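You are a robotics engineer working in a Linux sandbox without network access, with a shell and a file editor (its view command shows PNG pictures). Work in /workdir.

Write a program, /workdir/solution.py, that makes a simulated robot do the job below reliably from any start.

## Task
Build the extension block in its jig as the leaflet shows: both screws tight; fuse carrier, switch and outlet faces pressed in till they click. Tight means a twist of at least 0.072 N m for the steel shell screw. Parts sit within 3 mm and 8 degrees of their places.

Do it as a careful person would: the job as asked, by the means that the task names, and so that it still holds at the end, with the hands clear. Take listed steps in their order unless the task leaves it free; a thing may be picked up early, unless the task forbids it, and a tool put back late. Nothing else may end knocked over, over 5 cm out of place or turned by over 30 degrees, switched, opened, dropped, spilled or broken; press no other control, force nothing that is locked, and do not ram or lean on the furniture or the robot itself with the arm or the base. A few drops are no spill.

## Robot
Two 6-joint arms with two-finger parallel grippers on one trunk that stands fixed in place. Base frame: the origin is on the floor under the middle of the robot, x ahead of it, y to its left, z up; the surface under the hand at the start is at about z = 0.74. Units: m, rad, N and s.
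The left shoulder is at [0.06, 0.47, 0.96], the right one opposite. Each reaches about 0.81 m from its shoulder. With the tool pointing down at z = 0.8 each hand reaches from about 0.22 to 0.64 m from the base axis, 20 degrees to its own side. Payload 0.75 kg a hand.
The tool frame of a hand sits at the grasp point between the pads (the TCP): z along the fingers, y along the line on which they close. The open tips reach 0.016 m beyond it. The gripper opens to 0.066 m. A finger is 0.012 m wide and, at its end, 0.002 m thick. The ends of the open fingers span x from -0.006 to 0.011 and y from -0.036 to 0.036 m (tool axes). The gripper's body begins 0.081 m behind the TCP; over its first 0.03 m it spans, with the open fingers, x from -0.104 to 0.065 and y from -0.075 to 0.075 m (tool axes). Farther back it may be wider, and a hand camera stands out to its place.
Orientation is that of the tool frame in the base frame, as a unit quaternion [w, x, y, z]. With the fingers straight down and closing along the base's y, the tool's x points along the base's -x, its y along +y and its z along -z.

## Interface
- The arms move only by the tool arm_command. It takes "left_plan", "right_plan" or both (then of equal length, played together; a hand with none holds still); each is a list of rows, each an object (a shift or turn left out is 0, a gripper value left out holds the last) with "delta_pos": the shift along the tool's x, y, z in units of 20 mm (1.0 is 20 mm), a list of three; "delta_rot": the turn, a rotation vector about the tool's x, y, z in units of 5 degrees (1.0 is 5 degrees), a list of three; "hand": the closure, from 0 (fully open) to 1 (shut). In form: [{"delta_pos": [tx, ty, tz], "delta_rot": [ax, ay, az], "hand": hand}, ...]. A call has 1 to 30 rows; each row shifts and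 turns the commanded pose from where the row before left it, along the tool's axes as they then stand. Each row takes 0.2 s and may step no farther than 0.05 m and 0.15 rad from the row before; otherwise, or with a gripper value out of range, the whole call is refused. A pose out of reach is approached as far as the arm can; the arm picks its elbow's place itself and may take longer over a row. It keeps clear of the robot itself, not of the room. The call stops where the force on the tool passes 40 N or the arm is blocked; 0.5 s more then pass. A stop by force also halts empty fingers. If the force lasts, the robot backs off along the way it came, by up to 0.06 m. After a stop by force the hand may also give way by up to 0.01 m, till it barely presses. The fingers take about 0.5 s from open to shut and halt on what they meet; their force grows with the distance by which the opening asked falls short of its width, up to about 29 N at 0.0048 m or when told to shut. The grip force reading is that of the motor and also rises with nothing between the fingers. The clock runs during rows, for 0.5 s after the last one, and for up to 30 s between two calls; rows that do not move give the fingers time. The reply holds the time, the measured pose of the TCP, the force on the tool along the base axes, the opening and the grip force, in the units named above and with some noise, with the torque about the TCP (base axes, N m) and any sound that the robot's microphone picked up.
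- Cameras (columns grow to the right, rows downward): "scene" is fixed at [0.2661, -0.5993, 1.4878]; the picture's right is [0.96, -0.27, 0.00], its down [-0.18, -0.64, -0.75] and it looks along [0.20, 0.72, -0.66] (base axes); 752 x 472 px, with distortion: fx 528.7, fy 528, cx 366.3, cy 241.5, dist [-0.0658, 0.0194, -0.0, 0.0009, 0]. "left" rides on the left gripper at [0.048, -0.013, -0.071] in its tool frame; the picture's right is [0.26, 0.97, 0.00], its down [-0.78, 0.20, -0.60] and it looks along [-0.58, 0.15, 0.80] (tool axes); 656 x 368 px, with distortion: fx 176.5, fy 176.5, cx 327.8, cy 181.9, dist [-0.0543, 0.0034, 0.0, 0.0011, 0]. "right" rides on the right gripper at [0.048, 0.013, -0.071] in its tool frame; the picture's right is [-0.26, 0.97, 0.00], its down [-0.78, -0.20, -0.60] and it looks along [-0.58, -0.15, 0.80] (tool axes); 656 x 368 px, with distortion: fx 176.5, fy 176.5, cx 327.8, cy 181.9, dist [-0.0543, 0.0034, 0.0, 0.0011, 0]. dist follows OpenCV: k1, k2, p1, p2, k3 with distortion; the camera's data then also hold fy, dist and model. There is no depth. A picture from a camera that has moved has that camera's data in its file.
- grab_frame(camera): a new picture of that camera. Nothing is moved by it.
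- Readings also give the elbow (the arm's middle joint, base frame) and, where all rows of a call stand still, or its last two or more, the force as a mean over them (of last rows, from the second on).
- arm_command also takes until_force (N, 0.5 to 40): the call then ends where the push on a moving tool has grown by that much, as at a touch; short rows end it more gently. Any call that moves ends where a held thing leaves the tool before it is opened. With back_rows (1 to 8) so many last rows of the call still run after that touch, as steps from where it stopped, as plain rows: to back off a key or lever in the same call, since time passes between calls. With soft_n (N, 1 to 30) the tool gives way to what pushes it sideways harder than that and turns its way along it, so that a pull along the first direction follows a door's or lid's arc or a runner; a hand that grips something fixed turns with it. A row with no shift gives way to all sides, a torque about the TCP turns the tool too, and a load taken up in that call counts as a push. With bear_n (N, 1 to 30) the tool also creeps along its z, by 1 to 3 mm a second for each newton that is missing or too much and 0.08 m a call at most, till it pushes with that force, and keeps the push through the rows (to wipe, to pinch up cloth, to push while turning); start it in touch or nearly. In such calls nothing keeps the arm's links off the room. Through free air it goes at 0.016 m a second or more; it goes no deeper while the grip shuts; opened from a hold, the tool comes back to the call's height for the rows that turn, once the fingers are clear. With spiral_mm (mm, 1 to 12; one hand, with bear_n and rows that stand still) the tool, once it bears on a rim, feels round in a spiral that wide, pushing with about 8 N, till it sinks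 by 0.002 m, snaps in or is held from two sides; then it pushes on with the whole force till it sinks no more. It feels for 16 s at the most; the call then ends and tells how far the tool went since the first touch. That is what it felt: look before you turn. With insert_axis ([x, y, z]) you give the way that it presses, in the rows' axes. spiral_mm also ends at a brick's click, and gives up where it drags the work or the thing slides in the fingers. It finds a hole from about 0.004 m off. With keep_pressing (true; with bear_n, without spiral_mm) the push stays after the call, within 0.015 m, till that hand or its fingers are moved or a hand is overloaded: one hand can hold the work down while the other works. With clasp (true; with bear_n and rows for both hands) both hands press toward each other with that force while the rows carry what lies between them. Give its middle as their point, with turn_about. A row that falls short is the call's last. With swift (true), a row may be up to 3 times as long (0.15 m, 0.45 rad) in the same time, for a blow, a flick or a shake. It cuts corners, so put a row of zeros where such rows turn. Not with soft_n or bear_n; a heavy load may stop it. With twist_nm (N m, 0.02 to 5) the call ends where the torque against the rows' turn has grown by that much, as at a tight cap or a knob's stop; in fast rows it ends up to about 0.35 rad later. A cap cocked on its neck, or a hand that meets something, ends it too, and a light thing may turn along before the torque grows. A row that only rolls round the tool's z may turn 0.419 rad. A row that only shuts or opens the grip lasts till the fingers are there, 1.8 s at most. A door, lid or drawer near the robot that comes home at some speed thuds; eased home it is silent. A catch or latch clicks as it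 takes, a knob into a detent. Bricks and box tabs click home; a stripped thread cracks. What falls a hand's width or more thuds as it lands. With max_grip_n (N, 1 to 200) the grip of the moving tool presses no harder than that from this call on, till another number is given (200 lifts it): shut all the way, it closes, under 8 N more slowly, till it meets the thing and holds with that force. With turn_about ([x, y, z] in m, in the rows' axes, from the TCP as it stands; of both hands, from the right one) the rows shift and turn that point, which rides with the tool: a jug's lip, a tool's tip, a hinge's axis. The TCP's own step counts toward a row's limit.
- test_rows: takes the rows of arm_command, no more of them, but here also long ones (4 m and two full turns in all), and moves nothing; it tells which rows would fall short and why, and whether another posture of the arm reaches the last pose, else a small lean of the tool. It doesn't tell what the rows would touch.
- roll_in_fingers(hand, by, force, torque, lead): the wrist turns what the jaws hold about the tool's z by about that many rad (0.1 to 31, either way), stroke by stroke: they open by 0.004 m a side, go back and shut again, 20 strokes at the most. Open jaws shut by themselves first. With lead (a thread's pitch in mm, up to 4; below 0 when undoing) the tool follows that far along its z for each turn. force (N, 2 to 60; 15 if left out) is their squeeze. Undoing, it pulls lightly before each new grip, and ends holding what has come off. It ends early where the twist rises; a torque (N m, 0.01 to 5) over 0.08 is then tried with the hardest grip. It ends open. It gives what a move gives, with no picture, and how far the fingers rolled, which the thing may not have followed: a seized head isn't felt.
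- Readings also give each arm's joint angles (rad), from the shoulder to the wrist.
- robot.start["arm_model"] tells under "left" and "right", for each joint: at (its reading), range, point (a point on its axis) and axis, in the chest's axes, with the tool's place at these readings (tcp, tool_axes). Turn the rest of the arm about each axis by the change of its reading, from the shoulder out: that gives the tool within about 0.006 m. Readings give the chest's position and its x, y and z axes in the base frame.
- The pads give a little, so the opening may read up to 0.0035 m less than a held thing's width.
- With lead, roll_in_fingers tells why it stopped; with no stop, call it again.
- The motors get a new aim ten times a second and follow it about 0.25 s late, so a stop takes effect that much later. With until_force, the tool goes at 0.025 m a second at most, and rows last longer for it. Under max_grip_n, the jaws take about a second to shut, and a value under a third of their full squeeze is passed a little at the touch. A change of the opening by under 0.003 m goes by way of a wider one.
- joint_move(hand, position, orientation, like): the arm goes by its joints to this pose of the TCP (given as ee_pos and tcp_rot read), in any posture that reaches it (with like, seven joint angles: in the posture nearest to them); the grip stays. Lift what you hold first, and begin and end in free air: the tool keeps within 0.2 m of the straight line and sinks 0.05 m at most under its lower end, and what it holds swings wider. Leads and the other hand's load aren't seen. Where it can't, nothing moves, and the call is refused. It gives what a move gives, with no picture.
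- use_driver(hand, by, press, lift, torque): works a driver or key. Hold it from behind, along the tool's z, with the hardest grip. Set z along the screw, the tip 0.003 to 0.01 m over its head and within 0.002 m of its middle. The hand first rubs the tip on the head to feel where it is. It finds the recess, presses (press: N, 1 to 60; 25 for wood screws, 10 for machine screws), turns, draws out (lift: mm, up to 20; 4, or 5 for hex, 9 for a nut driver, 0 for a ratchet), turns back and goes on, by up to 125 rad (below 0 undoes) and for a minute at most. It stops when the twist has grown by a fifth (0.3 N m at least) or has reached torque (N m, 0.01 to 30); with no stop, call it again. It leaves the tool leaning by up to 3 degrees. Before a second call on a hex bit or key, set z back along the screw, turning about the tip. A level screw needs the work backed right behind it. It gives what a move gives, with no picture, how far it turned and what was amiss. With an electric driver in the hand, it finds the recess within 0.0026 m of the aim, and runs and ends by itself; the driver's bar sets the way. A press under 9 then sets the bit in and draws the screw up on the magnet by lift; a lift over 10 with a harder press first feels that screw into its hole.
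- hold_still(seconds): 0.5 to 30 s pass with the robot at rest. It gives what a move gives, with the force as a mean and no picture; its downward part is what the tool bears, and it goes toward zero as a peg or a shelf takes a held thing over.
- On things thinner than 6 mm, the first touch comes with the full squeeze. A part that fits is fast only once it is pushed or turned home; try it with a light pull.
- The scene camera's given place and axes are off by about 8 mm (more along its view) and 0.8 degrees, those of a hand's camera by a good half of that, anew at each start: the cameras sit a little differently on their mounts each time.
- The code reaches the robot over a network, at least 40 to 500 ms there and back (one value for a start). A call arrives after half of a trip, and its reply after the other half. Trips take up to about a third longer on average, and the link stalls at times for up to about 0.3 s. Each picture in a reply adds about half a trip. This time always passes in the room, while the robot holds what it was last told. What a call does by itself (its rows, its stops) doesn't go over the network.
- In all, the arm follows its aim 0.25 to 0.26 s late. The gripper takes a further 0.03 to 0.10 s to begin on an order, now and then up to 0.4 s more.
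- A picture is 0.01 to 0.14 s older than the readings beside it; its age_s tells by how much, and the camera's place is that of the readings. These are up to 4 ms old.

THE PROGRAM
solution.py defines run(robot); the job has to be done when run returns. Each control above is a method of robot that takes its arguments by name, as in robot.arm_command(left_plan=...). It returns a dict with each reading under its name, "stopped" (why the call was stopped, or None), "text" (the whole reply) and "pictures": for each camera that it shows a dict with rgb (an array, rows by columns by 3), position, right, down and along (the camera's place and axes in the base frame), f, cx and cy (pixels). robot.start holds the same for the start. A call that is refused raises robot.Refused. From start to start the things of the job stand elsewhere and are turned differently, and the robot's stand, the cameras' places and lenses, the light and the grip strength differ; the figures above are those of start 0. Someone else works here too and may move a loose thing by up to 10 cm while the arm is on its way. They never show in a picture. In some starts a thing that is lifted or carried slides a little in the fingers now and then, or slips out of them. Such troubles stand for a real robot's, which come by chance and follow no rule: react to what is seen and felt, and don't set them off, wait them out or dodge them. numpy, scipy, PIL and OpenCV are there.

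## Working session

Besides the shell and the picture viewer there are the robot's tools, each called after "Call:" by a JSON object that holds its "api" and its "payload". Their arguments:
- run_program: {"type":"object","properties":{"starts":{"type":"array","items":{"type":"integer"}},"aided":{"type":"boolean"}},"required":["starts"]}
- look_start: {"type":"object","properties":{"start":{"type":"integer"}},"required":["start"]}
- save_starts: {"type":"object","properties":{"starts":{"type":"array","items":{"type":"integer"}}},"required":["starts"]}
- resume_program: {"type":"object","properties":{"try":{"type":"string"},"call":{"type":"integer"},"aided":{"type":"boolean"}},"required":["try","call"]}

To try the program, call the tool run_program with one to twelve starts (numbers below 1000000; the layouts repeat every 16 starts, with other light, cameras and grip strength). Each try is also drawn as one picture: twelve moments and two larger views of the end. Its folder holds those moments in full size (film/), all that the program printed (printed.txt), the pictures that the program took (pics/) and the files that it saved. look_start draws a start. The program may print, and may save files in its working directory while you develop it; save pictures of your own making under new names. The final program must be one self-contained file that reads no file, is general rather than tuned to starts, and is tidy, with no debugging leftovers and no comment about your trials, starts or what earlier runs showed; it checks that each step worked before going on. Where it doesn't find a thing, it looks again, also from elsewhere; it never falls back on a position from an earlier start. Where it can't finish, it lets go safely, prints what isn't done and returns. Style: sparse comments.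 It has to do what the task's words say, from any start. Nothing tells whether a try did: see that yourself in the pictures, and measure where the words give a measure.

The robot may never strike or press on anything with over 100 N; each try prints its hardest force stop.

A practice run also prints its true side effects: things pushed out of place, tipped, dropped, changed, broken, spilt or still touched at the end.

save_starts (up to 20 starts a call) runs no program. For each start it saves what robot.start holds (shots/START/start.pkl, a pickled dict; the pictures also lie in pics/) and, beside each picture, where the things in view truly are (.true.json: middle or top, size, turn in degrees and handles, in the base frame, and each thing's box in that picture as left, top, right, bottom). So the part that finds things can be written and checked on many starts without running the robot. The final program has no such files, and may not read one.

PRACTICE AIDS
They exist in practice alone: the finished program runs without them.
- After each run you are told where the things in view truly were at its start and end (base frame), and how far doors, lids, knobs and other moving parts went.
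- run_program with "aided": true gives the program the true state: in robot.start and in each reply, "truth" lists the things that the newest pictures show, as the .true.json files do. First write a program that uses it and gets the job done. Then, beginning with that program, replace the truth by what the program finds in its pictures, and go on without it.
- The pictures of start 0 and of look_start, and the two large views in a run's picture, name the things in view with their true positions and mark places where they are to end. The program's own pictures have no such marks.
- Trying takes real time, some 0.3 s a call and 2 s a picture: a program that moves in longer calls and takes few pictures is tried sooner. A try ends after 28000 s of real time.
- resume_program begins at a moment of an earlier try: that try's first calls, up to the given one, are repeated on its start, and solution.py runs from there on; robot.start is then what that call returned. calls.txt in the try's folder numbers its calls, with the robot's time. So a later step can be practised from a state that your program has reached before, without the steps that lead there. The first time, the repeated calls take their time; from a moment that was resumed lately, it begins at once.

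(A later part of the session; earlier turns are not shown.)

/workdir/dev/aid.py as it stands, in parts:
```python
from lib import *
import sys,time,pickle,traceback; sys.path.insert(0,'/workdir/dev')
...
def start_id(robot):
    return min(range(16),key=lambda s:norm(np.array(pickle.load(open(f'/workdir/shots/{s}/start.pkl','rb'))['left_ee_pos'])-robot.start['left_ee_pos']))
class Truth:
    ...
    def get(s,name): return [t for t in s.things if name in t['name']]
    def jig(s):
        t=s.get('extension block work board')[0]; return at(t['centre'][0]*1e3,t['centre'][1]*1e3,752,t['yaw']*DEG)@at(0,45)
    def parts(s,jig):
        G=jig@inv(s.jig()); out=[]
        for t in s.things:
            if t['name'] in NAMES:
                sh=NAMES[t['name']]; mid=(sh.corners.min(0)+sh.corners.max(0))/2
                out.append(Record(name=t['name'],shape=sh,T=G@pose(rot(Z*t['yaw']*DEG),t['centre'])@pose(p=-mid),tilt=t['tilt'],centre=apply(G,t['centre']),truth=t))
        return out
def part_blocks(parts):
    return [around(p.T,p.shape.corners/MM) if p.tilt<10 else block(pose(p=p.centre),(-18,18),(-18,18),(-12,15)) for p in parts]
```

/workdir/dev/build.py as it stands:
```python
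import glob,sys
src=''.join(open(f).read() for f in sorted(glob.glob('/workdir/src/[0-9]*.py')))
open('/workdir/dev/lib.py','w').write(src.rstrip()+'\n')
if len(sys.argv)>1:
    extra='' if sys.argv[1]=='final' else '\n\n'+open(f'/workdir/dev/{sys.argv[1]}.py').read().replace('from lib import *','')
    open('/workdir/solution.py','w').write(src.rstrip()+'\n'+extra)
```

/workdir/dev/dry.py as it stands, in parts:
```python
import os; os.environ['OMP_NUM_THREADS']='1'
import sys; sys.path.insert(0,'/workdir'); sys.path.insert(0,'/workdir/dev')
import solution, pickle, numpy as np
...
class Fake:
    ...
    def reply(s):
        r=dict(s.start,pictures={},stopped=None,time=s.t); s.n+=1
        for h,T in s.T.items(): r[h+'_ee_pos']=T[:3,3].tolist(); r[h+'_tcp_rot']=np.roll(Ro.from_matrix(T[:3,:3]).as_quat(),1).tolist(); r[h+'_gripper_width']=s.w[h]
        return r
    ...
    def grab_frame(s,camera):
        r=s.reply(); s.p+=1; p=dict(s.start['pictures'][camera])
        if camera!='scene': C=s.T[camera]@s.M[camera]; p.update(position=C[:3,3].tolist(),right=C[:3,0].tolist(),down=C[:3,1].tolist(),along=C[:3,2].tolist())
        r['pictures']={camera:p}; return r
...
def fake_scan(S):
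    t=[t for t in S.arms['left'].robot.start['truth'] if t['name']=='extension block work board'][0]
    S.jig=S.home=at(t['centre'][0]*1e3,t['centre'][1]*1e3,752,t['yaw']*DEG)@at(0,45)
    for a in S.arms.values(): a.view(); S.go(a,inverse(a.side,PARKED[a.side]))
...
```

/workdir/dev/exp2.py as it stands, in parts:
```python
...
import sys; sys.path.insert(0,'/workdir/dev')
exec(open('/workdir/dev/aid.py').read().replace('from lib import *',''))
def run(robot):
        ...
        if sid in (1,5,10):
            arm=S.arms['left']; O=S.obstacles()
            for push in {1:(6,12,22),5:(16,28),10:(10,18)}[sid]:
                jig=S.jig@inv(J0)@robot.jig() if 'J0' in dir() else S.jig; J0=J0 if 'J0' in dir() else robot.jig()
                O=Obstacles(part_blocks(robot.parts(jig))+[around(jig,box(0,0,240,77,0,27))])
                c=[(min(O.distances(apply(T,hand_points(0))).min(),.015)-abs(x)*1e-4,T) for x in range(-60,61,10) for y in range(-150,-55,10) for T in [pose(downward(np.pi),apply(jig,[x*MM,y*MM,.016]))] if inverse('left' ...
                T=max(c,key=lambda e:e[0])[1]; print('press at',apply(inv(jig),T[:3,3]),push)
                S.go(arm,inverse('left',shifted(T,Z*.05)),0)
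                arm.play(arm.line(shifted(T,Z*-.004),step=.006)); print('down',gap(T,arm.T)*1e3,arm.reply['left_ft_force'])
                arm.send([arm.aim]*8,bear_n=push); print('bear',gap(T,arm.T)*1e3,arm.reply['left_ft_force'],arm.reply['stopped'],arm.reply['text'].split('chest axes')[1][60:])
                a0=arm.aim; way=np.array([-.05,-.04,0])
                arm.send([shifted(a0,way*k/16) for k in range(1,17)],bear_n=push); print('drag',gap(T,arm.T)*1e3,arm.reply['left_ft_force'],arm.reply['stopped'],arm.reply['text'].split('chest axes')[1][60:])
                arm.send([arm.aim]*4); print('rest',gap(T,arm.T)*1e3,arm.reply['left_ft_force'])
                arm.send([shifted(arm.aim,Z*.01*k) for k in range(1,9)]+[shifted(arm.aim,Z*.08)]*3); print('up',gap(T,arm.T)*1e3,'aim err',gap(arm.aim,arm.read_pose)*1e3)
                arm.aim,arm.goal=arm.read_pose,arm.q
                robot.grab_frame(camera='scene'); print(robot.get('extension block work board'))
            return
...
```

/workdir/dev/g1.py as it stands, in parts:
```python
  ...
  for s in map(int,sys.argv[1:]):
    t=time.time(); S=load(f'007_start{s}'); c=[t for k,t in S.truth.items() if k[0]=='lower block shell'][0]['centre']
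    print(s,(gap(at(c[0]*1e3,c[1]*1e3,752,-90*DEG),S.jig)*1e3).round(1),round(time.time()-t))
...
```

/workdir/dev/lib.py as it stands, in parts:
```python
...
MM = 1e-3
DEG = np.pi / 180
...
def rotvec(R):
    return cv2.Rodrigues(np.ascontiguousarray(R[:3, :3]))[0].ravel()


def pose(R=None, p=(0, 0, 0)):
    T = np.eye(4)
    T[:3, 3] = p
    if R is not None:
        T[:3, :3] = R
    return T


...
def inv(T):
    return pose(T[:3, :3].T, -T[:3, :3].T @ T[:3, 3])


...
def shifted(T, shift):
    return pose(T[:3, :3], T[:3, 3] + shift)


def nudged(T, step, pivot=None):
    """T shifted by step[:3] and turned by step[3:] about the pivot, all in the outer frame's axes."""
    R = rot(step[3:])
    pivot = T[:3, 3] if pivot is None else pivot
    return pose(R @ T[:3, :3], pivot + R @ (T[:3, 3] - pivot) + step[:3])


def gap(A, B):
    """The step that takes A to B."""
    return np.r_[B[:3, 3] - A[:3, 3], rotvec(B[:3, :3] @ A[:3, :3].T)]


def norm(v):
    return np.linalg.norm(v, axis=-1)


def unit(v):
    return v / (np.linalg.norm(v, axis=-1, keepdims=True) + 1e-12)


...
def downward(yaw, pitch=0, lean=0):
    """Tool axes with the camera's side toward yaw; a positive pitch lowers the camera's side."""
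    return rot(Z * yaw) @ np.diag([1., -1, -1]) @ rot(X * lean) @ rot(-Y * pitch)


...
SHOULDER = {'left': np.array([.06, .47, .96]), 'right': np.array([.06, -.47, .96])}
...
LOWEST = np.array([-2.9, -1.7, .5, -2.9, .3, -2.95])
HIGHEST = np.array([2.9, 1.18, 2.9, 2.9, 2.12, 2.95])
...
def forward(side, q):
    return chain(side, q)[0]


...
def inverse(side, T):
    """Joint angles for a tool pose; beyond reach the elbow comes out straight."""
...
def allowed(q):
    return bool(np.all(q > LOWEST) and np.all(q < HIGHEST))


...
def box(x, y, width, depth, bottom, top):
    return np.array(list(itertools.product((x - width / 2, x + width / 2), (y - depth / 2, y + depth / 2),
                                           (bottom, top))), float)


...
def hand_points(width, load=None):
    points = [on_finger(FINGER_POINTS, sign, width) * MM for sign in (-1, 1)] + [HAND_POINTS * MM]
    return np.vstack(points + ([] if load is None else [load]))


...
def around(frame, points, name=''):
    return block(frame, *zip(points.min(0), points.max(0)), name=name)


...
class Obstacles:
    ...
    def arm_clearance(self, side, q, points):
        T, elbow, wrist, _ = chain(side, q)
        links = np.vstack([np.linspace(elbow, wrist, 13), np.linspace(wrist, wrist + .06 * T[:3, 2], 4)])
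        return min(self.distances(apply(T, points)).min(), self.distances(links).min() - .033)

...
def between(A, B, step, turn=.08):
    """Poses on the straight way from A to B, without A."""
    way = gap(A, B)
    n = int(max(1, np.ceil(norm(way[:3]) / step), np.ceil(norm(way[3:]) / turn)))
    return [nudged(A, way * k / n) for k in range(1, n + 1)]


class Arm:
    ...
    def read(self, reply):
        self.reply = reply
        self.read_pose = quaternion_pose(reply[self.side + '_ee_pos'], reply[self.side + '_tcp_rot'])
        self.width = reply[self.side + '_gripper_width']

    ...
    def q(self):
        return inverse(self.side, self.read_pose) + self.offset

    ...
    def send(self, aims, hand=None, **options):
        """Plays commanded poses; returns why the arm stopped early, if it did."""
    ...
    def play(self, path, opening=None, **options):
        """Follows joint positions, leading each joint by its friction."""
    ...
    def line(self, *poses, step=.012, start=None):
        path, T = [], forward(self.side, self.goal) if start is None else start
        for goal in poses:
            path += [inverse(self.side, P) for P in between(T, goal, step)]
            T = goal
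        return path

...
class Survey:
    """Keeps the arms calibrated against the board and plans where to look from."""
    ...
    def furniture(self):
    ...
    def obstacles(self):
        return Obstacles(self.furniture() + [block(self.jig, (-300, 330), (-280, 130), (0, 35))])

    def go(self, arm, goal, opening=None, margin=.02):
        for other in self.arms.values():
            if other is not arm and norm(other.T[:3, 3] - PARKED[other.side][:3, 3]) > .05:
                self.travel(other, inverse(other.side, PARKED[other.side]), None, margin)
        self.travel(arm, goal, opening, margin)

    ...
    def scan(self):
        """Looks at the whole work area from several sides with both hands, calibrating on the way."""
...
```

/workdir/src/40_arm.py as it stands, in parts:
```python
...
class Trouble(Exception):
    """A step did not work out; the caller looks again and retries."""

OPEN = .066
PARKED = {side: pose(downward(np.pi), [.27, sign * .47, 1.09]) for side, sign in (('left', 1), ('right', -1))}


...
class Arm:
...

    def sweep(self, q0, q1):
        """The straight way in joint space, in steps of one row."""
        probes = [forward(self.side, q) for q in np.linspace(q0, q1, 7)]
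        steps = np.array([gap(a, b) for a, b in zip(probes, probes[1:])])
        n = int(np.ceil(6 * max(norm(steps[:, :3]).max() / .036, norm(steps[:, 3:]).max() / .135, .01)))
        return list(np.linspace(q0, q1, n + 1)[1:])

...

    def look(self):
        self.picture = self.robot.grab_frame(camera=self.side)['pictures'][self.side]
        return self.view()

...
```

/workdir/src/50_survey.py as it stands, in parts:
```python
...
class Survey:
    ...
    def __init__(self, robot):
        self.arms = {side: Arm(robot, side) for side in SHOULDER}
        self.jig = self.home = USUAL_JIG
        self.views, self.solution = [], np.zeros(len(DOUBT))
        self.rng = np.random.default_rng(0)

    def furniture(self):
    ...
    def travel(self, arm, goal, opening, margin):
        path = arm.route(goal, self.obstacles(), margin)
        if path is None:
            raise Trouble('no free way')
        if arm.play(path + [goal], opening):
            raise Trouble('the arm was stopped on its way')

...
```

```bash
cd /workdir/dev; cat > exp3.py <<'E'
from lib import *
import sys; sys.path.insert(0,'/workdir/dev')
exec(open('/workdir/dev/aid.py').read().replace('from lib import *',''))
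def run(robot):
    from rec import Rec
    robot=Truth(Rec(robot)); S=Survey(robot); sid=start_id(robot); f=open('log.txt','w')
    def P(*a): print(*a,file=f,flush=True)
    def board(): t=robot.get('extension block work board')[0]; return t['centre'][:2],t['yaw']
    def refresh():
        robot.grab_frame(camera='scene'); S.jig=G@robot.jig(); extra=part_blocks(robot.parts(S.jig))+[around(S.jig,box(0,0,220,56,0,27))]
        S.obstacles=lambda:Obstacles(S.furniture()+extra); P('board',board(),robot.get('lower block')[0]['centre'])
    def settle(arm,T,opening=None):
        S.go(arm,inverse(arm.side,shifted(T,Z*.035)),opening,.012); arm.play(arm.line(shifted(T,Z*.012),step=.008)); e=gap(arm.T,shifted(T,Z*.012))[:3]*[1,1,0]
        arm.play(arm.line(shifted(T,e),step=.004)); P('at',(gap(T,arm.T)*1e3).round(1),arm.reply[arm.side+'_ft_force'])
    def tug(arm,way,steps,down=0.):
        p0=arm.T[:3,3]; a0=arm.aim; lead=-Z*down; d=unit(way)
        for k in range(steps):
            s=(arm.T[:3,3]-p0)@d
            if s>norm(way)-.003: break
            side=(p0+d*s-arm.T[:3,3])*[1,1,0]
            lead=lead+d*min(.008,norm(way)-s)+np.clip(side,-.01,.01)*.8
            st=arm.send(between(arm.aim,shifted(a0,lead),.003))
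            P(' tug',((arm.T[:3,3]-p0)*1e3).round(1),'lead',(gap(arm.read_pose,arm.aim)*1e3).round(0),arm.reply[arm.side+'_ft_force'],board(),st or '')
            if st: break
        arm.goal=arm.q; arm.play([arm.goal]*3); P('relaxed',((arm.T[:3,3]-p0)*1e3).round(1))
    def away(arm,opening):
        arm.goal=arm.q; arm.play([arm.goal]*2,opening); arm.play(arm.line(shifted(arm.T,Z*.04-unit((arm.T[:3,3]-SHOULDER[arm.side])*[1,1,0])*.002))); refresh()
    def tool(x,y,z,yaw,pitch=0,lean=0): 
        R=downward(yaw*DEG,pitch*DEG,lean*DEG); return S.jig@pose(R,np.array([x,y,z])*MM-R@[.0034,0,.016])
    try:
        S.scan(); G=S.jig@inv(robot.jig()); refresh(); L,R=S.arms['left'],S.arms['right']
        rad=lambda a:unit((a.T[:3,3]-SHOULDER[a.side])*[1,1,0])
        if sid==1:
            P('push'); settle(L,tool(-170,-181,-9,180),0); tug(L,rad(L)*.03,9); L.play(L.line(shifted(L.T,-rad(L)*.01))); away(L,0)
            for down in(.012,.028):
                P('press drag',down); settle(L,tool(-215,-110,0,180),0); L.send(between(L.aim,shifted(L.aim,-Z*down),.004)); P(L.reply['left_ft_force']); tug(L,-rad(L)*.03,8); away(L,0)
            T=pose(downward(np.pi),[.4,.25,.85]); S.go(L,inverse('left',shifted(T,Z*.03)))
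            for k in range(3):
                T=shifted(T,np.array([.01,.01,-.01])); q=rotvec(T); q=np.r_[np.cos(norm(q)/2),unit(q)*np.sin(norm(q)/2)]; t0=L.reply['time']
                L.read(robot.joint_move(hand='left',position=T[:3,3].tolist(),orientation=q.tolist())); P('joint_move',(gap(T,L.read_pose)*1e3).round(1),L.reply['time']-t0,L.reply['stopped'])
                L.aim=T; L.send([T]*5); P('   then',(gap(T,L.read_pose)*1e3).round(1))
        if sid in(5,3):
            P('nest grip'); settle(R,tool(187,-33,1,0,-12),.045); R.play([R.goal]*4,0); P(R.width); tug(R,np.array([-.07,-.02,0]),22,.003); away(R,.045)
            P('rear hook'); settle(L,tool(-235,89,-9,-90,0 if sid==5 else 25),0); tug(L,np.array([-.07,0,0]),18); L.play(L.line(shifted(L.T,X*.004))); away(L,0)
        if sid==10:
            P('block grip'); settle(R,tool(160,-100,3,0,-15),.045); R.play([R.goal]*4,0); P(R.width); tug(R,np.array([-.07,-.02,0]),22); away(R,.045)
            P('stop grip'); settle(L,tool(-119,0,1,180,12),.045); L.play([L.goal]*4,0); P(L.width); tug(L,np.array([-.06,.02,0]),22,.003); away(L,.045)
    except Exception: traceback.print_exc(file=sys.stdout)
E
python3 build.py exp3; for s in 5 3 10; do python3 dry.py $s | cut -c1-200; grep -v tug /tmp/log.txt | cut -c1-100; done
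```

```text
Traceback (most recent call last):
  File "/workdir/solution.py", line 916, in run
    P('nest grip'); settle(R,tool(187,-33,1,0,-12),.045); R.play([R.goal]*4,0); P(R.width); tug(R,np.array([-.07,-.02,0]),22,.003); away(R,.045)
                    ~~~~~~^^^^^^^^^^^^^^^^^^^^^^^^^^^^^^
  File "/workdir/solution.py", line 886, in settle
    S.go(arm,inverse(arm.side,shifted(T,Z*.035)),opening,.012); arm.play(arm.line(shifted(T,Z*.012),step=.008)); e=gap(arm.T,shifted(T,Z*.012))[:3]*[1,1,0]
    ~~~~^^^^^^^^^^^^^^^^^^^^^^^^^^^^^^^^^^^^^^^^^^^^^^^^^^^^^^
  File "/workdir/dev/lib.py", line 752, in go
    self.travel(arm, goal, opening, margin)
    ~~~~~~~~~~~^^^^^^^^^^^^^^^^^^^^^^^^^^^^
  File "/workdir/dev/lib.py", line 757, in travel
    raise Trouble('no free way')
lib.Trouble: no free way
time 7.5000000000000036 calls 4 pics 1
board ([0.505, 0.045], -90.0) [0.55, 0.045, 0.765]
nest grip
Traceback (most recent call last):
  File "/workdir/solution.py", line 904, in run
    S.scan(); G=S.jig@inv(robot.jig()); refresh(); L,R=S.arms['left'],S.arms['right']
                                        ~~~~~~~^^
  File "/workdir/solution.py", line 884, in refresh
    S.obstacles=lambda:Obstacles(S.furniture()+extra); P('board',board(),robot.get('lower block')[0]['centre'])
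                                                                         ~~~~~~~~~~~~~~~~~~~~~~~~^^^
IndexError: list index out of range
time 6.900000000000003 calls 4 pics 1
time 54.70000000000016 calls 38 pics 3
board ([0.505, 0.045], -90.0) [0.55, 0.045, 0.765]
block grip
at [ -0.6   6.6   0.    5.4 -10.    2.5] [-0.7, 0.4, -0.3]
0.0
relaxed [-69.1 -16.9  -0. ]
board ([0.505, 0.045], -90.0) [0.55, 0.045, 0.765]
stop grip
at [ 6.6  2.5  0.6 -6.8 -8.5  2.8] [-0.2, -0.1, 0.0]
0.0
relaxed [-56.9  20.8  -2.5]
board ([0.505, 0.045], -90.0) [0.55, 0.045, 0.765]
```

```bash
cd /workdir/dev; python3 - <<'E'
s=open('build.py').read()
s=s.replace(""".read().replace('from lib import *','')""",""".read().replace('#AID',open('/workdir/dev/aid.py').read()).replace('from lib import *','')""")
open('build.py','w').write(s)
s=open('exp3.py').read()
s=s.replace("import sys; sys.path.insert(0,'/workdir/dev')\nexec(open('/workdir/dev/aid.py').read().replace('from lib import *',''))","#AID")
s=s.replace(",robot.get('lower block')[0]['centre'])",",[t['centre'] for t in robot.get('lower block')])")
s=s.replace("    try:\n","""    def best(arm,x,y,z,yaws,op):
        O=S.obstacles(); c=[]
        for yaw in yaws:
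            for pitch in range(-35,36,5):
                T=tool(x,y,z,yaw,pitch); q=inverse(arm.side,shifted(T,Z*.035))
                if allowed(q) and q[2]>.62: c.append((min(O.arm_clearance(arm.side,q,hand_points(op)),.022)-abs(pitch)*2e-4,yaw,pitch,T))
        c=max(c,key=lambda e:e[0]); P(c[:3]); return c[3]
    try:
""")
s=s.replace("tool(187,-33,1,0,-12)","best(R,187,-33,1,(0,90,180,-90),.045)").replace("tool(160,-100,3,0,-15)","best(R,156,-100,3,(90,-90),.045)").replace("tool(-119,0,1,180,12)","best(L,-119,0,1,(90,-90),.045)").replace("tool(-235,89,-9,-90,0 if sid==5 else 25)","best(L,-235,89,-9,(0,180,150,-30),0)")
open('exp3.py','w').write(s)
E
python3 build.py exp3; for s in 5 3 10; do python3 dry.py $s | cut -c1-200; grep -v tug /tmp/log.txt | cut -c1-100; done
```

```text
Traceback (most recent call last):
  File "/workdir/solution.py", line 949, in run
    P('nest grip'); settle(R,best(R,187,-33,1,(0,90,180,-90),.045),.045); R.play([R.goal]*4,0); P(R.width); tug(R,np.array([-.07,-.02,0]),22,.003); away(R,.045)
                    ~~~~~~^^^^^^^^^^^^^^^^^^^^^^^^^^^^^^^^^^^^^^^^^^^^^^
  File "/workdir/solution.py", line 912, in settle
    S.go(arm,inverse(arm.side,shifted(T,Z*.035)),opening,.012); arm.play(arm.line(shifted(T,Z*.012),step=.008)); e=gap(arm.T,shifted(T,Z*.012))[:3]*[1,1,0]
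    ~~~~^^^^^^^^^^^^^^^^^^^^^^^^^^^^^^^^^^^^^^^^^^^^^^^^^^^^^^
  File "/workdir/solution.py", line 752, in go
    self.travel(arm, goal, opening, margin)
    ~~~~~~~~~~~^^^^^^^^^^^^^^^^^^^^^^^^^^^^
  File "/workdir/solution.py", line 757, in travel
    raise Trouble('no free way')
solution.Trouble: no free way
time 7.5000000000000036 calls 4 pics 1
board ([0.505, 0.045], -90.0) [[0.55, 0.045, 0.765]]
nest grip
(np.float32(0.020138627), 0, -5)
Traceback (most recent call last):
  File "/workdir/solution.py", line 950, in run
    P('rear hook'); settle(L,best(L,-235,89,-9,(0,180,150,-30),0),0); tug(L,np.array([-.07,0,0]),18); L.play(L.line(shifted(L.T,X*.004))); away(L,0)
                             ~~~~^^^^^^^^^^^^^^^^^^^^^^^^^^^^^^^^
  File "/workdir/solution.py", line 935, in best
    c=max(c,key=lambda e:e[0]); P(c[:3]); return c[3]
ValueError: max() iterable argument is empty
time 29.09999999999996 calls 21 pics 2
board ([0.555, -0.055], -90.0) []
nest grip
(np.float32(0.020138605), 0, -5)
at [  1.6   6.5   0.3   1.8 -10.7   1.5] [0.1, 0.0, 0.2]
0.0
relaxed [-68.1 -17.1  -2.8]
board ([0.555, -0.055], -90.0) []
rear hook
Traceback (most recent call last):
  File "/workdir/solution.py", line 952, in run
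    P('block grip'); settle(R,best(R,156,-100,3,(90,-90),.045),.045); R.play([R.goal]*4,0); P(R.width); tug(R,np.array([-.07,-.02,0]),22); away(R,.045)
                     ~~~~~~^^^^^^^^^^^^^^^^^^^^^^^^^^^^^^^^^^^^^^^^^
  File "/workdir/solution.py", line 912, in settle
    S.go(arm,inverse(arm.side,shifted(T,Z*.035)),opening,.012); arm.play(arm.line(shifted(T,Z*.012),step=.008)); e=gap(arm.T,shifted(T,Z*.012))[:3]*[1,1,0]
    ~~~~^^^^^^^^^^^^^^^^^^^^^^^^^^^^^^^^^^^^^^^^^^^^^^^^^^^^^^
  File "/workdir/solution.py", line 752, in go
    self.travel(arm, goal, opening, margin)
    ~~~~~~~~~~~^^^^^^^^^^^^^^^^^^^^^^^^^^^^
  File "/workdir/solution.py", line 757, in travel
    raise Trouble('no free way')
solution.Trouble: no free way
time 7.3000000000000025 calls 4 pics 1
board ([0.505, 0.045], -90.0) [[0.55, 0.045, 0.765]]
block grip
(np.float32(0.01308222), 90, -35)
```

```bash
cd /workdir/dev; python3 - <<'E'
p='/workdir/src/40_arm.py'; s=open(p).read()
a=s.index('    def sweep('); b=s.index('    def look(')
s=s[:a]+'''    def sweep(self, q0, q1, step=.012):
        """The straight way in joint space, without its start."""
        probes = [forward(self.side, q) for q in np.linspace(q0, q1, 5)]
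        steps = np.array([gap(a, b) for a, b in zip(probes, probes[1:])])
        n = int(np.ceil(4 * max(norm(steps[:, :3]).max(), norm(steps[:, 3:]).max() * .15, 1e-6) / step))
        return np.linspace(q0, q1, n + 1)[1:]

    def raised(self, q, height):
        T = forward(self.side, q)
        T[2, 3] = max(T[2, 3], height)
        inward = unit((SHOULDER[self.side] - T[:3, 3]) * [1, 1, 0])
        for pull in np.arange(0, .2, .01):
            if inverse(self.side, shifted(T, inward * pull))[2] > .6:
                break
        return np.clip(inverse(self.side, shifted(T, inward * pull)), LOWEST, HIGHEST)

    def route(self, goal, obstacles, margin):
        """Joint positions between which the straight ways to the goal are free, or None."""
        points, start = self.points(), self.goal
        ends = [(obstacles.arm_clearance(self.side, q, points), forward(self.side, q)[:3, 3]) for q in (start, goal)]

        def free(q):
            tip = forward(self.side, q)[:3, 3]
            need = min(margin, *(clearance - .002 + .1 * norm(tip - end) for clearance, end in ends))
            return obstacles.arm_clearance(self.side, q, points) > need

        def clear(*way):
            return all(free(q) for a, b in zip(way, way[1:]) for path in [self.sweep(a, b)]
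                       for k in (2, 0, 1, 3) for q in path[k::4])

        low = max(end[2] for _, end in ends)
        for via in [[]] + [[self.raised(start, z), self.raised(goal, z)] for z in (low + .025, .88, .94, 1.02) if z > low]:
            if clear(start, *via, goal):
                return [start, *via, goal]
        trees = [[start]], [[goal]]
        for k in range(500):
            own, other = trees[k % 2], trees[1 - k % 2]
            way = own[RANDOM.integers(len(own))]
            step = (RANDOM.normal(size=6) + [0, 0, 1, 0, 0, 0]) * [.04, .04, .04, .2, .2, .4] * RANDOM.uniform(.2, 1.3)
            q = inverse(self.side, nudged(forward(self.side, way[-1]), step))
            if allowed(q) and norm(q - way[-1]) < 1.5 and clear(way[-1], q):
                own.append(way + [q])
                rest = min(other, key=lambda end: norm(end[-1] - q) - 5 * forward(self.side, end[-1])[2, 3])
                if clear(q, rest[-1]):
                    way = (own[-1] + rest[::-1])[::1 - 2 * (k % 2)]
                    for i in range(len(way) - 2, 0, -1):
                        if clear(way[i - 1], way[i + 1]):
                            del way[i]
                    return way

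    def paced(self, way, obstacles):
        """One joint position for each row; slow where there is little room."""
        points, rows = self.points(), []
        for a, b in zip(way, way[1:]):
            path = np.vstack([a, self.sweep(a, b)])
            poses = [forward(self.side, q) for q in path]
            steps = np.array([gap(P, Q) for P, Q in zip(poses, poses[1:])])
            speed = np.clip([.7 * obstacles.arm_clearance(self.side, q, points) for q in path[1:]], .012, .036)
            time = np.r_[0, np.cumsum(np.maximum(norm(steps[:, :3]), norm(steps[:, 3:]) * .27) / speed + 1e-6)]
            ticks = np.linspace(0, time[-1], int(time[-1]) + 2)[1:]
            rows += [a + (b - a) * share for share in np.interp(ticks, time, np.linspace(0, 1, len(time)))] + [b]
        return rows

'''+s[b:]
s=s.replace("OPEN = .066\n","OPEN = .066\nRANDOM = np.random.default_rng(0)\n")
open(p,'w').write(s)
p='/workdir/src/50_survey.py'; s=open(p).read()
s=s.replace("        self.rng = np.random.default_rng(0)\n","").replace("self.rng","RANDOM")
s=s.replace('''        path = arm.route(goal, self.obstacles(), margin)
        if path is None:
            raise Trouble('no free way')
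        if arm.play(path + [goal], opening):''','''        obstacles = self.obstacles()
        way = arm.route(goal, obstacles, margin)
        if way is None:
            raise Trouble('no free way')
        if arm.play(arm.paced(way, obstacles), opening):''')
open(p,'w').write(s)
s=open('exp3.py').read()
s=s.replace("best(L,-235,89,-9,(0,180,150,-30),0)","best(L,-245,89,-9,(0,180,150,-30,120,-60),0)").replace("range(-35,36,5)","range(-40,41,5)")
open('exp3.py','w').write(s)
E
python3 build.py exp3; for s in 5 3 10; do time python3 dry.py $s | cut -c1-200; grep -v tug /tmp/log.txt | cut -c1-100; done
```

```text
time 62.80000000000026 calls 41 pics 3
board ([0.505, 0.045], -90.0) [[0.55, 0.045, 0.765]]
nest grip
(np.float32(0.020138627), 0, -5)
at [ 0.1  6.6  0.1  8.9 -6.1 -0.8] [0.1, -0.2, 0.1]
0.0
relaxed [-69.5 -16.1  -2.9]
board ([0.505, 0.045], -90.0) [[0.55, 0.045, 0.765]]
rear hook
(0.020999999999999998, 120, -5)
at [  5.1   4.1   0.5   0.3 -10.3  -1.7] [0.0, 0.3, -0.4]
relaxed [-67.    2.    0.4]
board ([0.505, 0.045], -90.0) [[0.55, 0.045, 0.765]]
Traceback (most recent call last):
  File "/workdir/solution.py", line 977, in run
    P('rear hook'); settle(L,best(L,-245,89,-9,(0,180,150,-30,120,-60),0),0); tug(L,np.array([-.07,0,0]),18); L.play(L.line(shifted(L.T,X*.004))); away(L,0)
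                             ~~~~^^^^^^^^^^^^^^^^^^^^^^^^^^^^^^^^^^^^^^^^
  File "/workdir/solution.py", line 962, in best
    c=max(c,key=lambda e:e[0]); P(c[:3]); return c[3]
ValueError: max() iterable argument is empty
time 31.199999999999953 calls 22 pics 2
board ([0.555, -0.055], -90.0) []
nest grip
(np.float32(0.020138605), 0, -5)
at [  1.6   6.5   0.3   1.8 -10.7   1.5] [0.1, 0.0, 0.2]
0.0
relaxed [-68.1 -17.1  -2.8]
board ([0.555, -0.055], -90.0) []
rear hook
time 63.50000000000027 calls 40 pics 3
board ([0.505, 0.045], -90.0) [[0.55, 0.045, 0.765]]
block grip
(0.013999999999999999, 90, -40)
at [-6.4 -1.  -3.6 -2.4  8.9  8.8] [-0.7, 0.4, -0.3]
0.0
relaxed [-73.8 -21.5  -3.3]
board ([0.505, 0.045], -90.0) [[0.55, 0.045, 0.765]]
stop grip
(np.float32(0.008999978), 90, 0)
at [ 6.2  2.4  0.3 -5.2 -8.5 -0.4] [-0.2, -0.1, 0.0]
0.0
relaxed [-56.9  20.8  -2.7]
board ([0.505, 0.045], -90.0) [[0.55, 0.045, 0.765]]
real	0m3.290s
user	0m3.095s
sys	0m0.183s

real	0m2.207s
user	0m2.021s
sys	0m0.189s

real	0m3.366s
user	0m3.158s
sys	0m0.210s
```

Call:
{"api": "run_program", "payload": {"starts": [1,5,10,3], "aided": true}}

```text
start 1: the program ran to its end; ended at 147 s after 83 calls; force stops 2, the hardest at 40 N; side effects: none; picture: runs/009_start1/film.png
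truly, at the start (base frame, m): grey cord sleeve middle [0.612, -0.182, 0.762], turned 162.0 degrees; upper block shell middle [0.443, 0.045, 0.759], turned -90.0 degrees; brass contact strip middle [0.59, 0.25, 0.761], turned -90.0 degrees; brass contact strip middle [0.55, 0.25, 0.761], turned -90.0 degrees; blue fuse carrier middle [0.599, -0.036, 0.767], turned -165.0 degrees; black mains switch middle [0.61, -0.082, 0.768], turned -90.0 degrees; steel shell screw middle [0.342, -0.099, 0.75], turned -161.0 degrees; steel shell screw middle [0.507, -0.24, 0.75], turned 178.0 degrees; pink outlet face middle [0.475, 0.329, 0.748], turned -81.0 degrees; pink outlet face middle [0.313, -0.041, 0.746], turned -153.0 degrees; pink outlet face middle [0.313, 0.07, 0.746], turned -30.0 degrees; red switch rocker middle [0.445, -0.63, 0.757], turned -90.0 degrees; brass frame screw middle [0.42, -0.553, 0.764], turned -90.0 degrees; brass frame screw middle [0.42, -0.517, 0.764], turned -90.0 degrees; pink cover plate middle [0.545, -0.695, 0.759], turned -90.0 degrees; wall unit case middle [0.525, -0.535, 0.767], turned -90.0 degrees
truly, at the end (base frame, m): grey cord sleeve middle [0.614, -0.185, 0.762], turned 161.0 degrees; upper block shell middle [0.446, 0.043, 0.759], turned -90.0 degrees; brass contact strip middle [0.595, 0.247, 0.761], turned -90.0 degrees; brass contact strip middle [0.555, 0.248, 0.761], turned -90.0 degrees; blue fuse carrier middle [0.602, -0.039, 0.767], turned -166.0 degrees; black mains switch middle [0.612, -0.084, 0.768], turned -90.0 degrees; steel shell screw middle [0.342, -0.099, 0.75], turned -161.0 degrees; pink outlet face middle [0.477, 0.329, 0.748], turned -76.0 degrees; pink outlet face middle [0.313, -0.041, 0.746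], turned -153.0 degrees; pink outlet face middle [0.313, 0.07, 0.746], turned -30.0 degrees; panda eye middle [0.478, 0.405, 0.761], turned -90.0 degrees; pink panda nose middle [0.478, 0.46, 0.761], turned -90.0 degrees; black panda ear middle [0.424, 0.485, 0.763], turned -90.0 degrees; white panda face middle [0.555, 0.45, 0.76], turned -90.0 degrees; panda eye middle [0.478, 0.515, 0.761], turned -90.0 degrees; black panda ear middle [0.424, 0.545, 0.763], turned -90.0 degrees

start 5: the program ran to its end; ended at 174 s after 77 calls; force stops 0; side effects: none; picture: runs/009_start5/film.png
truly, at the start (base frame, m): grey cord sleeve middle [0.614, 0.148, 0.762], turned 158.0 degrees; upper block shell middle [0.443, 0.045, 0.759], turned -90.0 degrees; brass contact strip middle [0.59, 0.25, 0.761], turned -90.0 degrees; brass contact strip middle [0.55, 0.25, 0.761], turned -90.0 degrees; blue fuse carrier middle [0.401, -0.114, 0.767], turned -169.0 degrees; black mains switch middle [0.603, -0.144, 0.768], turned -77.0 degrees; steel shell screw middle [0.339, 0.043, 0.75], turned -117.0 degrees; steel shell screw middle [0.372, 0.061, 0.75], turned -41.0 degrees; pink outlet face middle [0.716, 0.313, 0.746], turned -137.0 degrees; pink outlet face middle [0.35, -0.077, 0.746], turned -90.0 degrees; pink outlet face middle [0.323, 0.158, 0.746], turned 145.0 degrees; cross screwdriver middle [0.444, -0.192, 0.858], turned 92.0 degrees; extension block work board middle [0.505, 0.045, 0.775], turned -90.0 degrees; panda eye middle [0.478, 0.405, 0.761], turned -90.0 degrees; lower block shell middle [0.55, 0.045, 0.765], turned -90.0 degrees; black panda ear middle [0.424, 0.485, 0.763], turned -90.0 degrees
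truly, at the end (base frame, m): grey cord sleeve middle [0.543, 0.127, 0.762], turned 155.0 degrees; upper block shell middle [0.377, 0.026, 0.759], turned -92.0 degrees; brass contact strip middle [0.517, 0.229, 0.761], turned -91.0 degrees; brass contact strip middle [0.477, 0.229, 0.761], turned -91.0 degrees; blue fuse carrier middle [0.328, -0.135, 0.767], turned -168.0 degrees; black mains switch middle [0.531, -0.158, 0.768], turned -75.0 degrees; steel shell screw middle [0.302, 0.041, 0.75], turned -128.0 degrees; steel shell screw middle [0.294, 0.062, 0.743], turned -79.0 degrees; pink outlet face middle [0.716, 0.313, 0.746], turned -137.0 degrees; pink outlet face middle [0.282, -0.076, 0.746], turned -91.0 degrees; pink outlet face middle [0.288, 0.15, 0.746], turned 167.0 degrees; panda eye middle [0.478, 0.405, 0.761], turned -90.0 degrees; white panda face middle [0.555, 0.45, 0.76], turned -90.0 degrees; pink panda nose middle [0.478, 0.46, 0.761], turned -90.0 degrees; lower block shell middle [0.474, 0.022, 0.765], turned -91.0 degrees; extension block work board middle [0.428, 0.023, 0.775], turned -91.0 degrees

start 10: the program ran to its end; ended at 183 s after 74 calls; force stops 1, the hardest at 40 N; side effects: none; picture: runs/009_start10/film.png
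truly, at the start (base frame, m): grey cord sleeve middle [0.481, 0.084, 0.762], turned -44.0 degrees; upper block shell middle [0.34, 0.199, 0.753], turned 82.0 degrees; brass contact strip middle [0.59, 0.25, 0.761], turned -90.0 degrees; brass contact strip middle [0.55, 0.25, 0.761], turned -90.0 degrees; blue fuse carrier middle [0.664, -0.194, 0.755], turned -119.0 degrees; black mains switch middle [0.434, -0.036, 0.768], turned 48.0 degrees; steel shell screw middle [0.499, -0.059, 0.762], turned -128.0 degrees; steel shell screw middle [0.437, 0.086, 0.762], turned -20.0 degrees; pink outlet face middle [0.634, 0.192, 0.755], turned 90.0 degrees; pink outlet face middle [0.429, 0.331, 0.751], turned 162.0 degrees; pink outlet face middle [0.374, 0.035, 0.754], turned 21.0 degrees; cross screwdriver middle [0.444, -0.192, 0.858], turned 92.0 degrees; extension block work board middle [0.505, 0.045, 0.775], turned -90.0 degrees; lower block shell middle [0.55, 0.045, 0.765], turned -90.0 degrees; panda eye middle [0.478, 0.405, 0.761], turned -90.0 degrees; cross screwdriver middle [0.574, -0.289, 0.858], turned 92.0 degrees
truly, at the end (base frame, m): grey cord sleeve middle [0.436, 0.101, 0.762], turned -36.0 degrees; upper block shell middle [0.298, 0.197, 0.753], turned 97.0 degrees; brass contact strip middle [0.524, 0.273, 0.761], turned -83.0 degrees; brass contact strip middle [0.484, 0.27, 0.761], turned -83.0 degrees; black mains switch middle [0.406, -0.026, 0.768], turned 55.0 degrees; steel shell screw middle [0.471, -0.04, 0.762], turned -121.0 degrees; steel shell screw middle [0.393, 0.097, 0.762], turned -14.0 degrees; pink outlet face middle [0.618, 0.205, 0.746], turned 62.0 degrees; pink outlet face middle [0.403, 0.345, 0.746], turned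 102.0 degrees; pink outlet face middle [0.336, 0.036, 0.754], turned 7.0 degrees; lower block shell middle [0.508, 0.069, 0.765], turned -83.0 degrees; extension block work board middle [0.464, 0.064, 0.775], turned -83.0 degrees; panda eye middle [0.478, 0.405, 0.761], turned -90.0 degrees; white panda face middle [0.555, 0.45, 0.76], turned -90.0 degrees; pink panda nose middle [0.478, 0.46, 0.761], turned -90.0 degrees; black panda ear middle [0.424, 0.485, 0.763], turned -90.0 degrees

start 3: the program ran to its end; ended at 121 s after 56 calls; force stops 0; side effects: none; picture: runs/009_start3/film.png
truly, at the start (base frame, m): grey cord sleeve middle [0.675, -0.192, 0.762], turned -57.0 degrees; upper block shell middle [0.493, -0.055, 0.759], turned -90.0 degrees; brass contact strip middle [0.64, 0.15, 0.761], turned -90.0 degrees; brass contact strip middle [0.6, 0.15, 0.761], turned -90.0 degrees; blue fuse carrier middle [0.414, -0.116, 0.746], turned -92.0 degrees; black mains switch middle [0.667, -0.343, 0.75], turned -156.0 degrees; steel shell screw middle [0.53, -0.301, 0.762], turned 67.0 degrees; steel shell screw middle [0.457, -0.27, 0.762], turned 163.0 degrees; pink outlet face middle [0.353, 0.114, 0.746], turned -1.0 degrees; pink outlet face middle [0.507, 0.117, 0.758], turned -113.0 degrees; pink outlet face middle [0.375, -0.018, 0.746], turned -129.0 degrees; cross screwdriver middle [0.494, -0.292, 0.858], turned 92.0 degrees; cross screwdriver middle [0.624, -0.389, 0.858], turned 92.0 degrees; white socket module middle [0.5, -0.42, 0.765], turned -90.0 degrees; extension block work board middle [0.555, -0.055, 0.775], turned -90.0 degrees; cream switch module middle [0.5, -0.475, 0.768], turned -90.0 degrees
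truly, at the end (base frame, m): grey cord sleeve middle [0.616, -0.224, 0.761], turned -61.0 degrees; upper block shell middle [0.452, -0.067, 0.759], turned -97.0 degrees; brass contact strip middle [0.621, 0.122, 0.761], turned -97.0 degrees; brass contact strip middle [0.581, 0.126, 0.761], turned -97.0 degrees; blue fuse carrier middle [0.363, -0.113, 0.746], turned -98.0 degrees; black mains switch middle [0.667, -0.343, 0.75], turned -156.0 degrees; steel shell screw middle [0.452, -0.316, 0.762], turned 59.0 degrees; steel shell screw middle [0.384, -0.276, 0.762], turned 155.0 degrees; pink outlet face middle [0.353, 0.114, 0.746], turned -1.0 degrees; pink outlet face middle [0.487, 0.102, 0.758], turned -121.0 degrees; pink outlet face middle [0.367, -0.018, 0.746], turned -128.0 degrees; cross screwdriver middle [0.416, -0.302, 0.858], turned 45.0 degrees; white socket module middle [0.5, -0.42, 0.765], turned -90.0 degrees; extension block work board middle [0.509, -0.075, 0.775], turned -98.0 degrees; lower block shell middle [0.554, -0.081, 0.765], turned -98.0 degrees; cross screwdriver middle [0.624, -0.389, 0.858], turned 92.0 degrees
Traceback (most recent call last):
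  File "solution.py", line 977, in run
    P('rear hook'); settle(L,best(L,-245,89,-9,(0,180,150,-30,120,-60),0),0); tug(L,np.array([-.07,0,0]),18); L.play(L.line(shifted(L.T,X*.004))); away(L,0)
                             ~~~~^^^^^^^^^^^^^^^^^^^^^^^^^^^^^^^^^^^^^^^^
  File "solution.py", line 962, in best
    c=max(c,key=lambda e:e[0]); P(c[:3]); return c[3]
ValueError: max() iterable argument is empty
```

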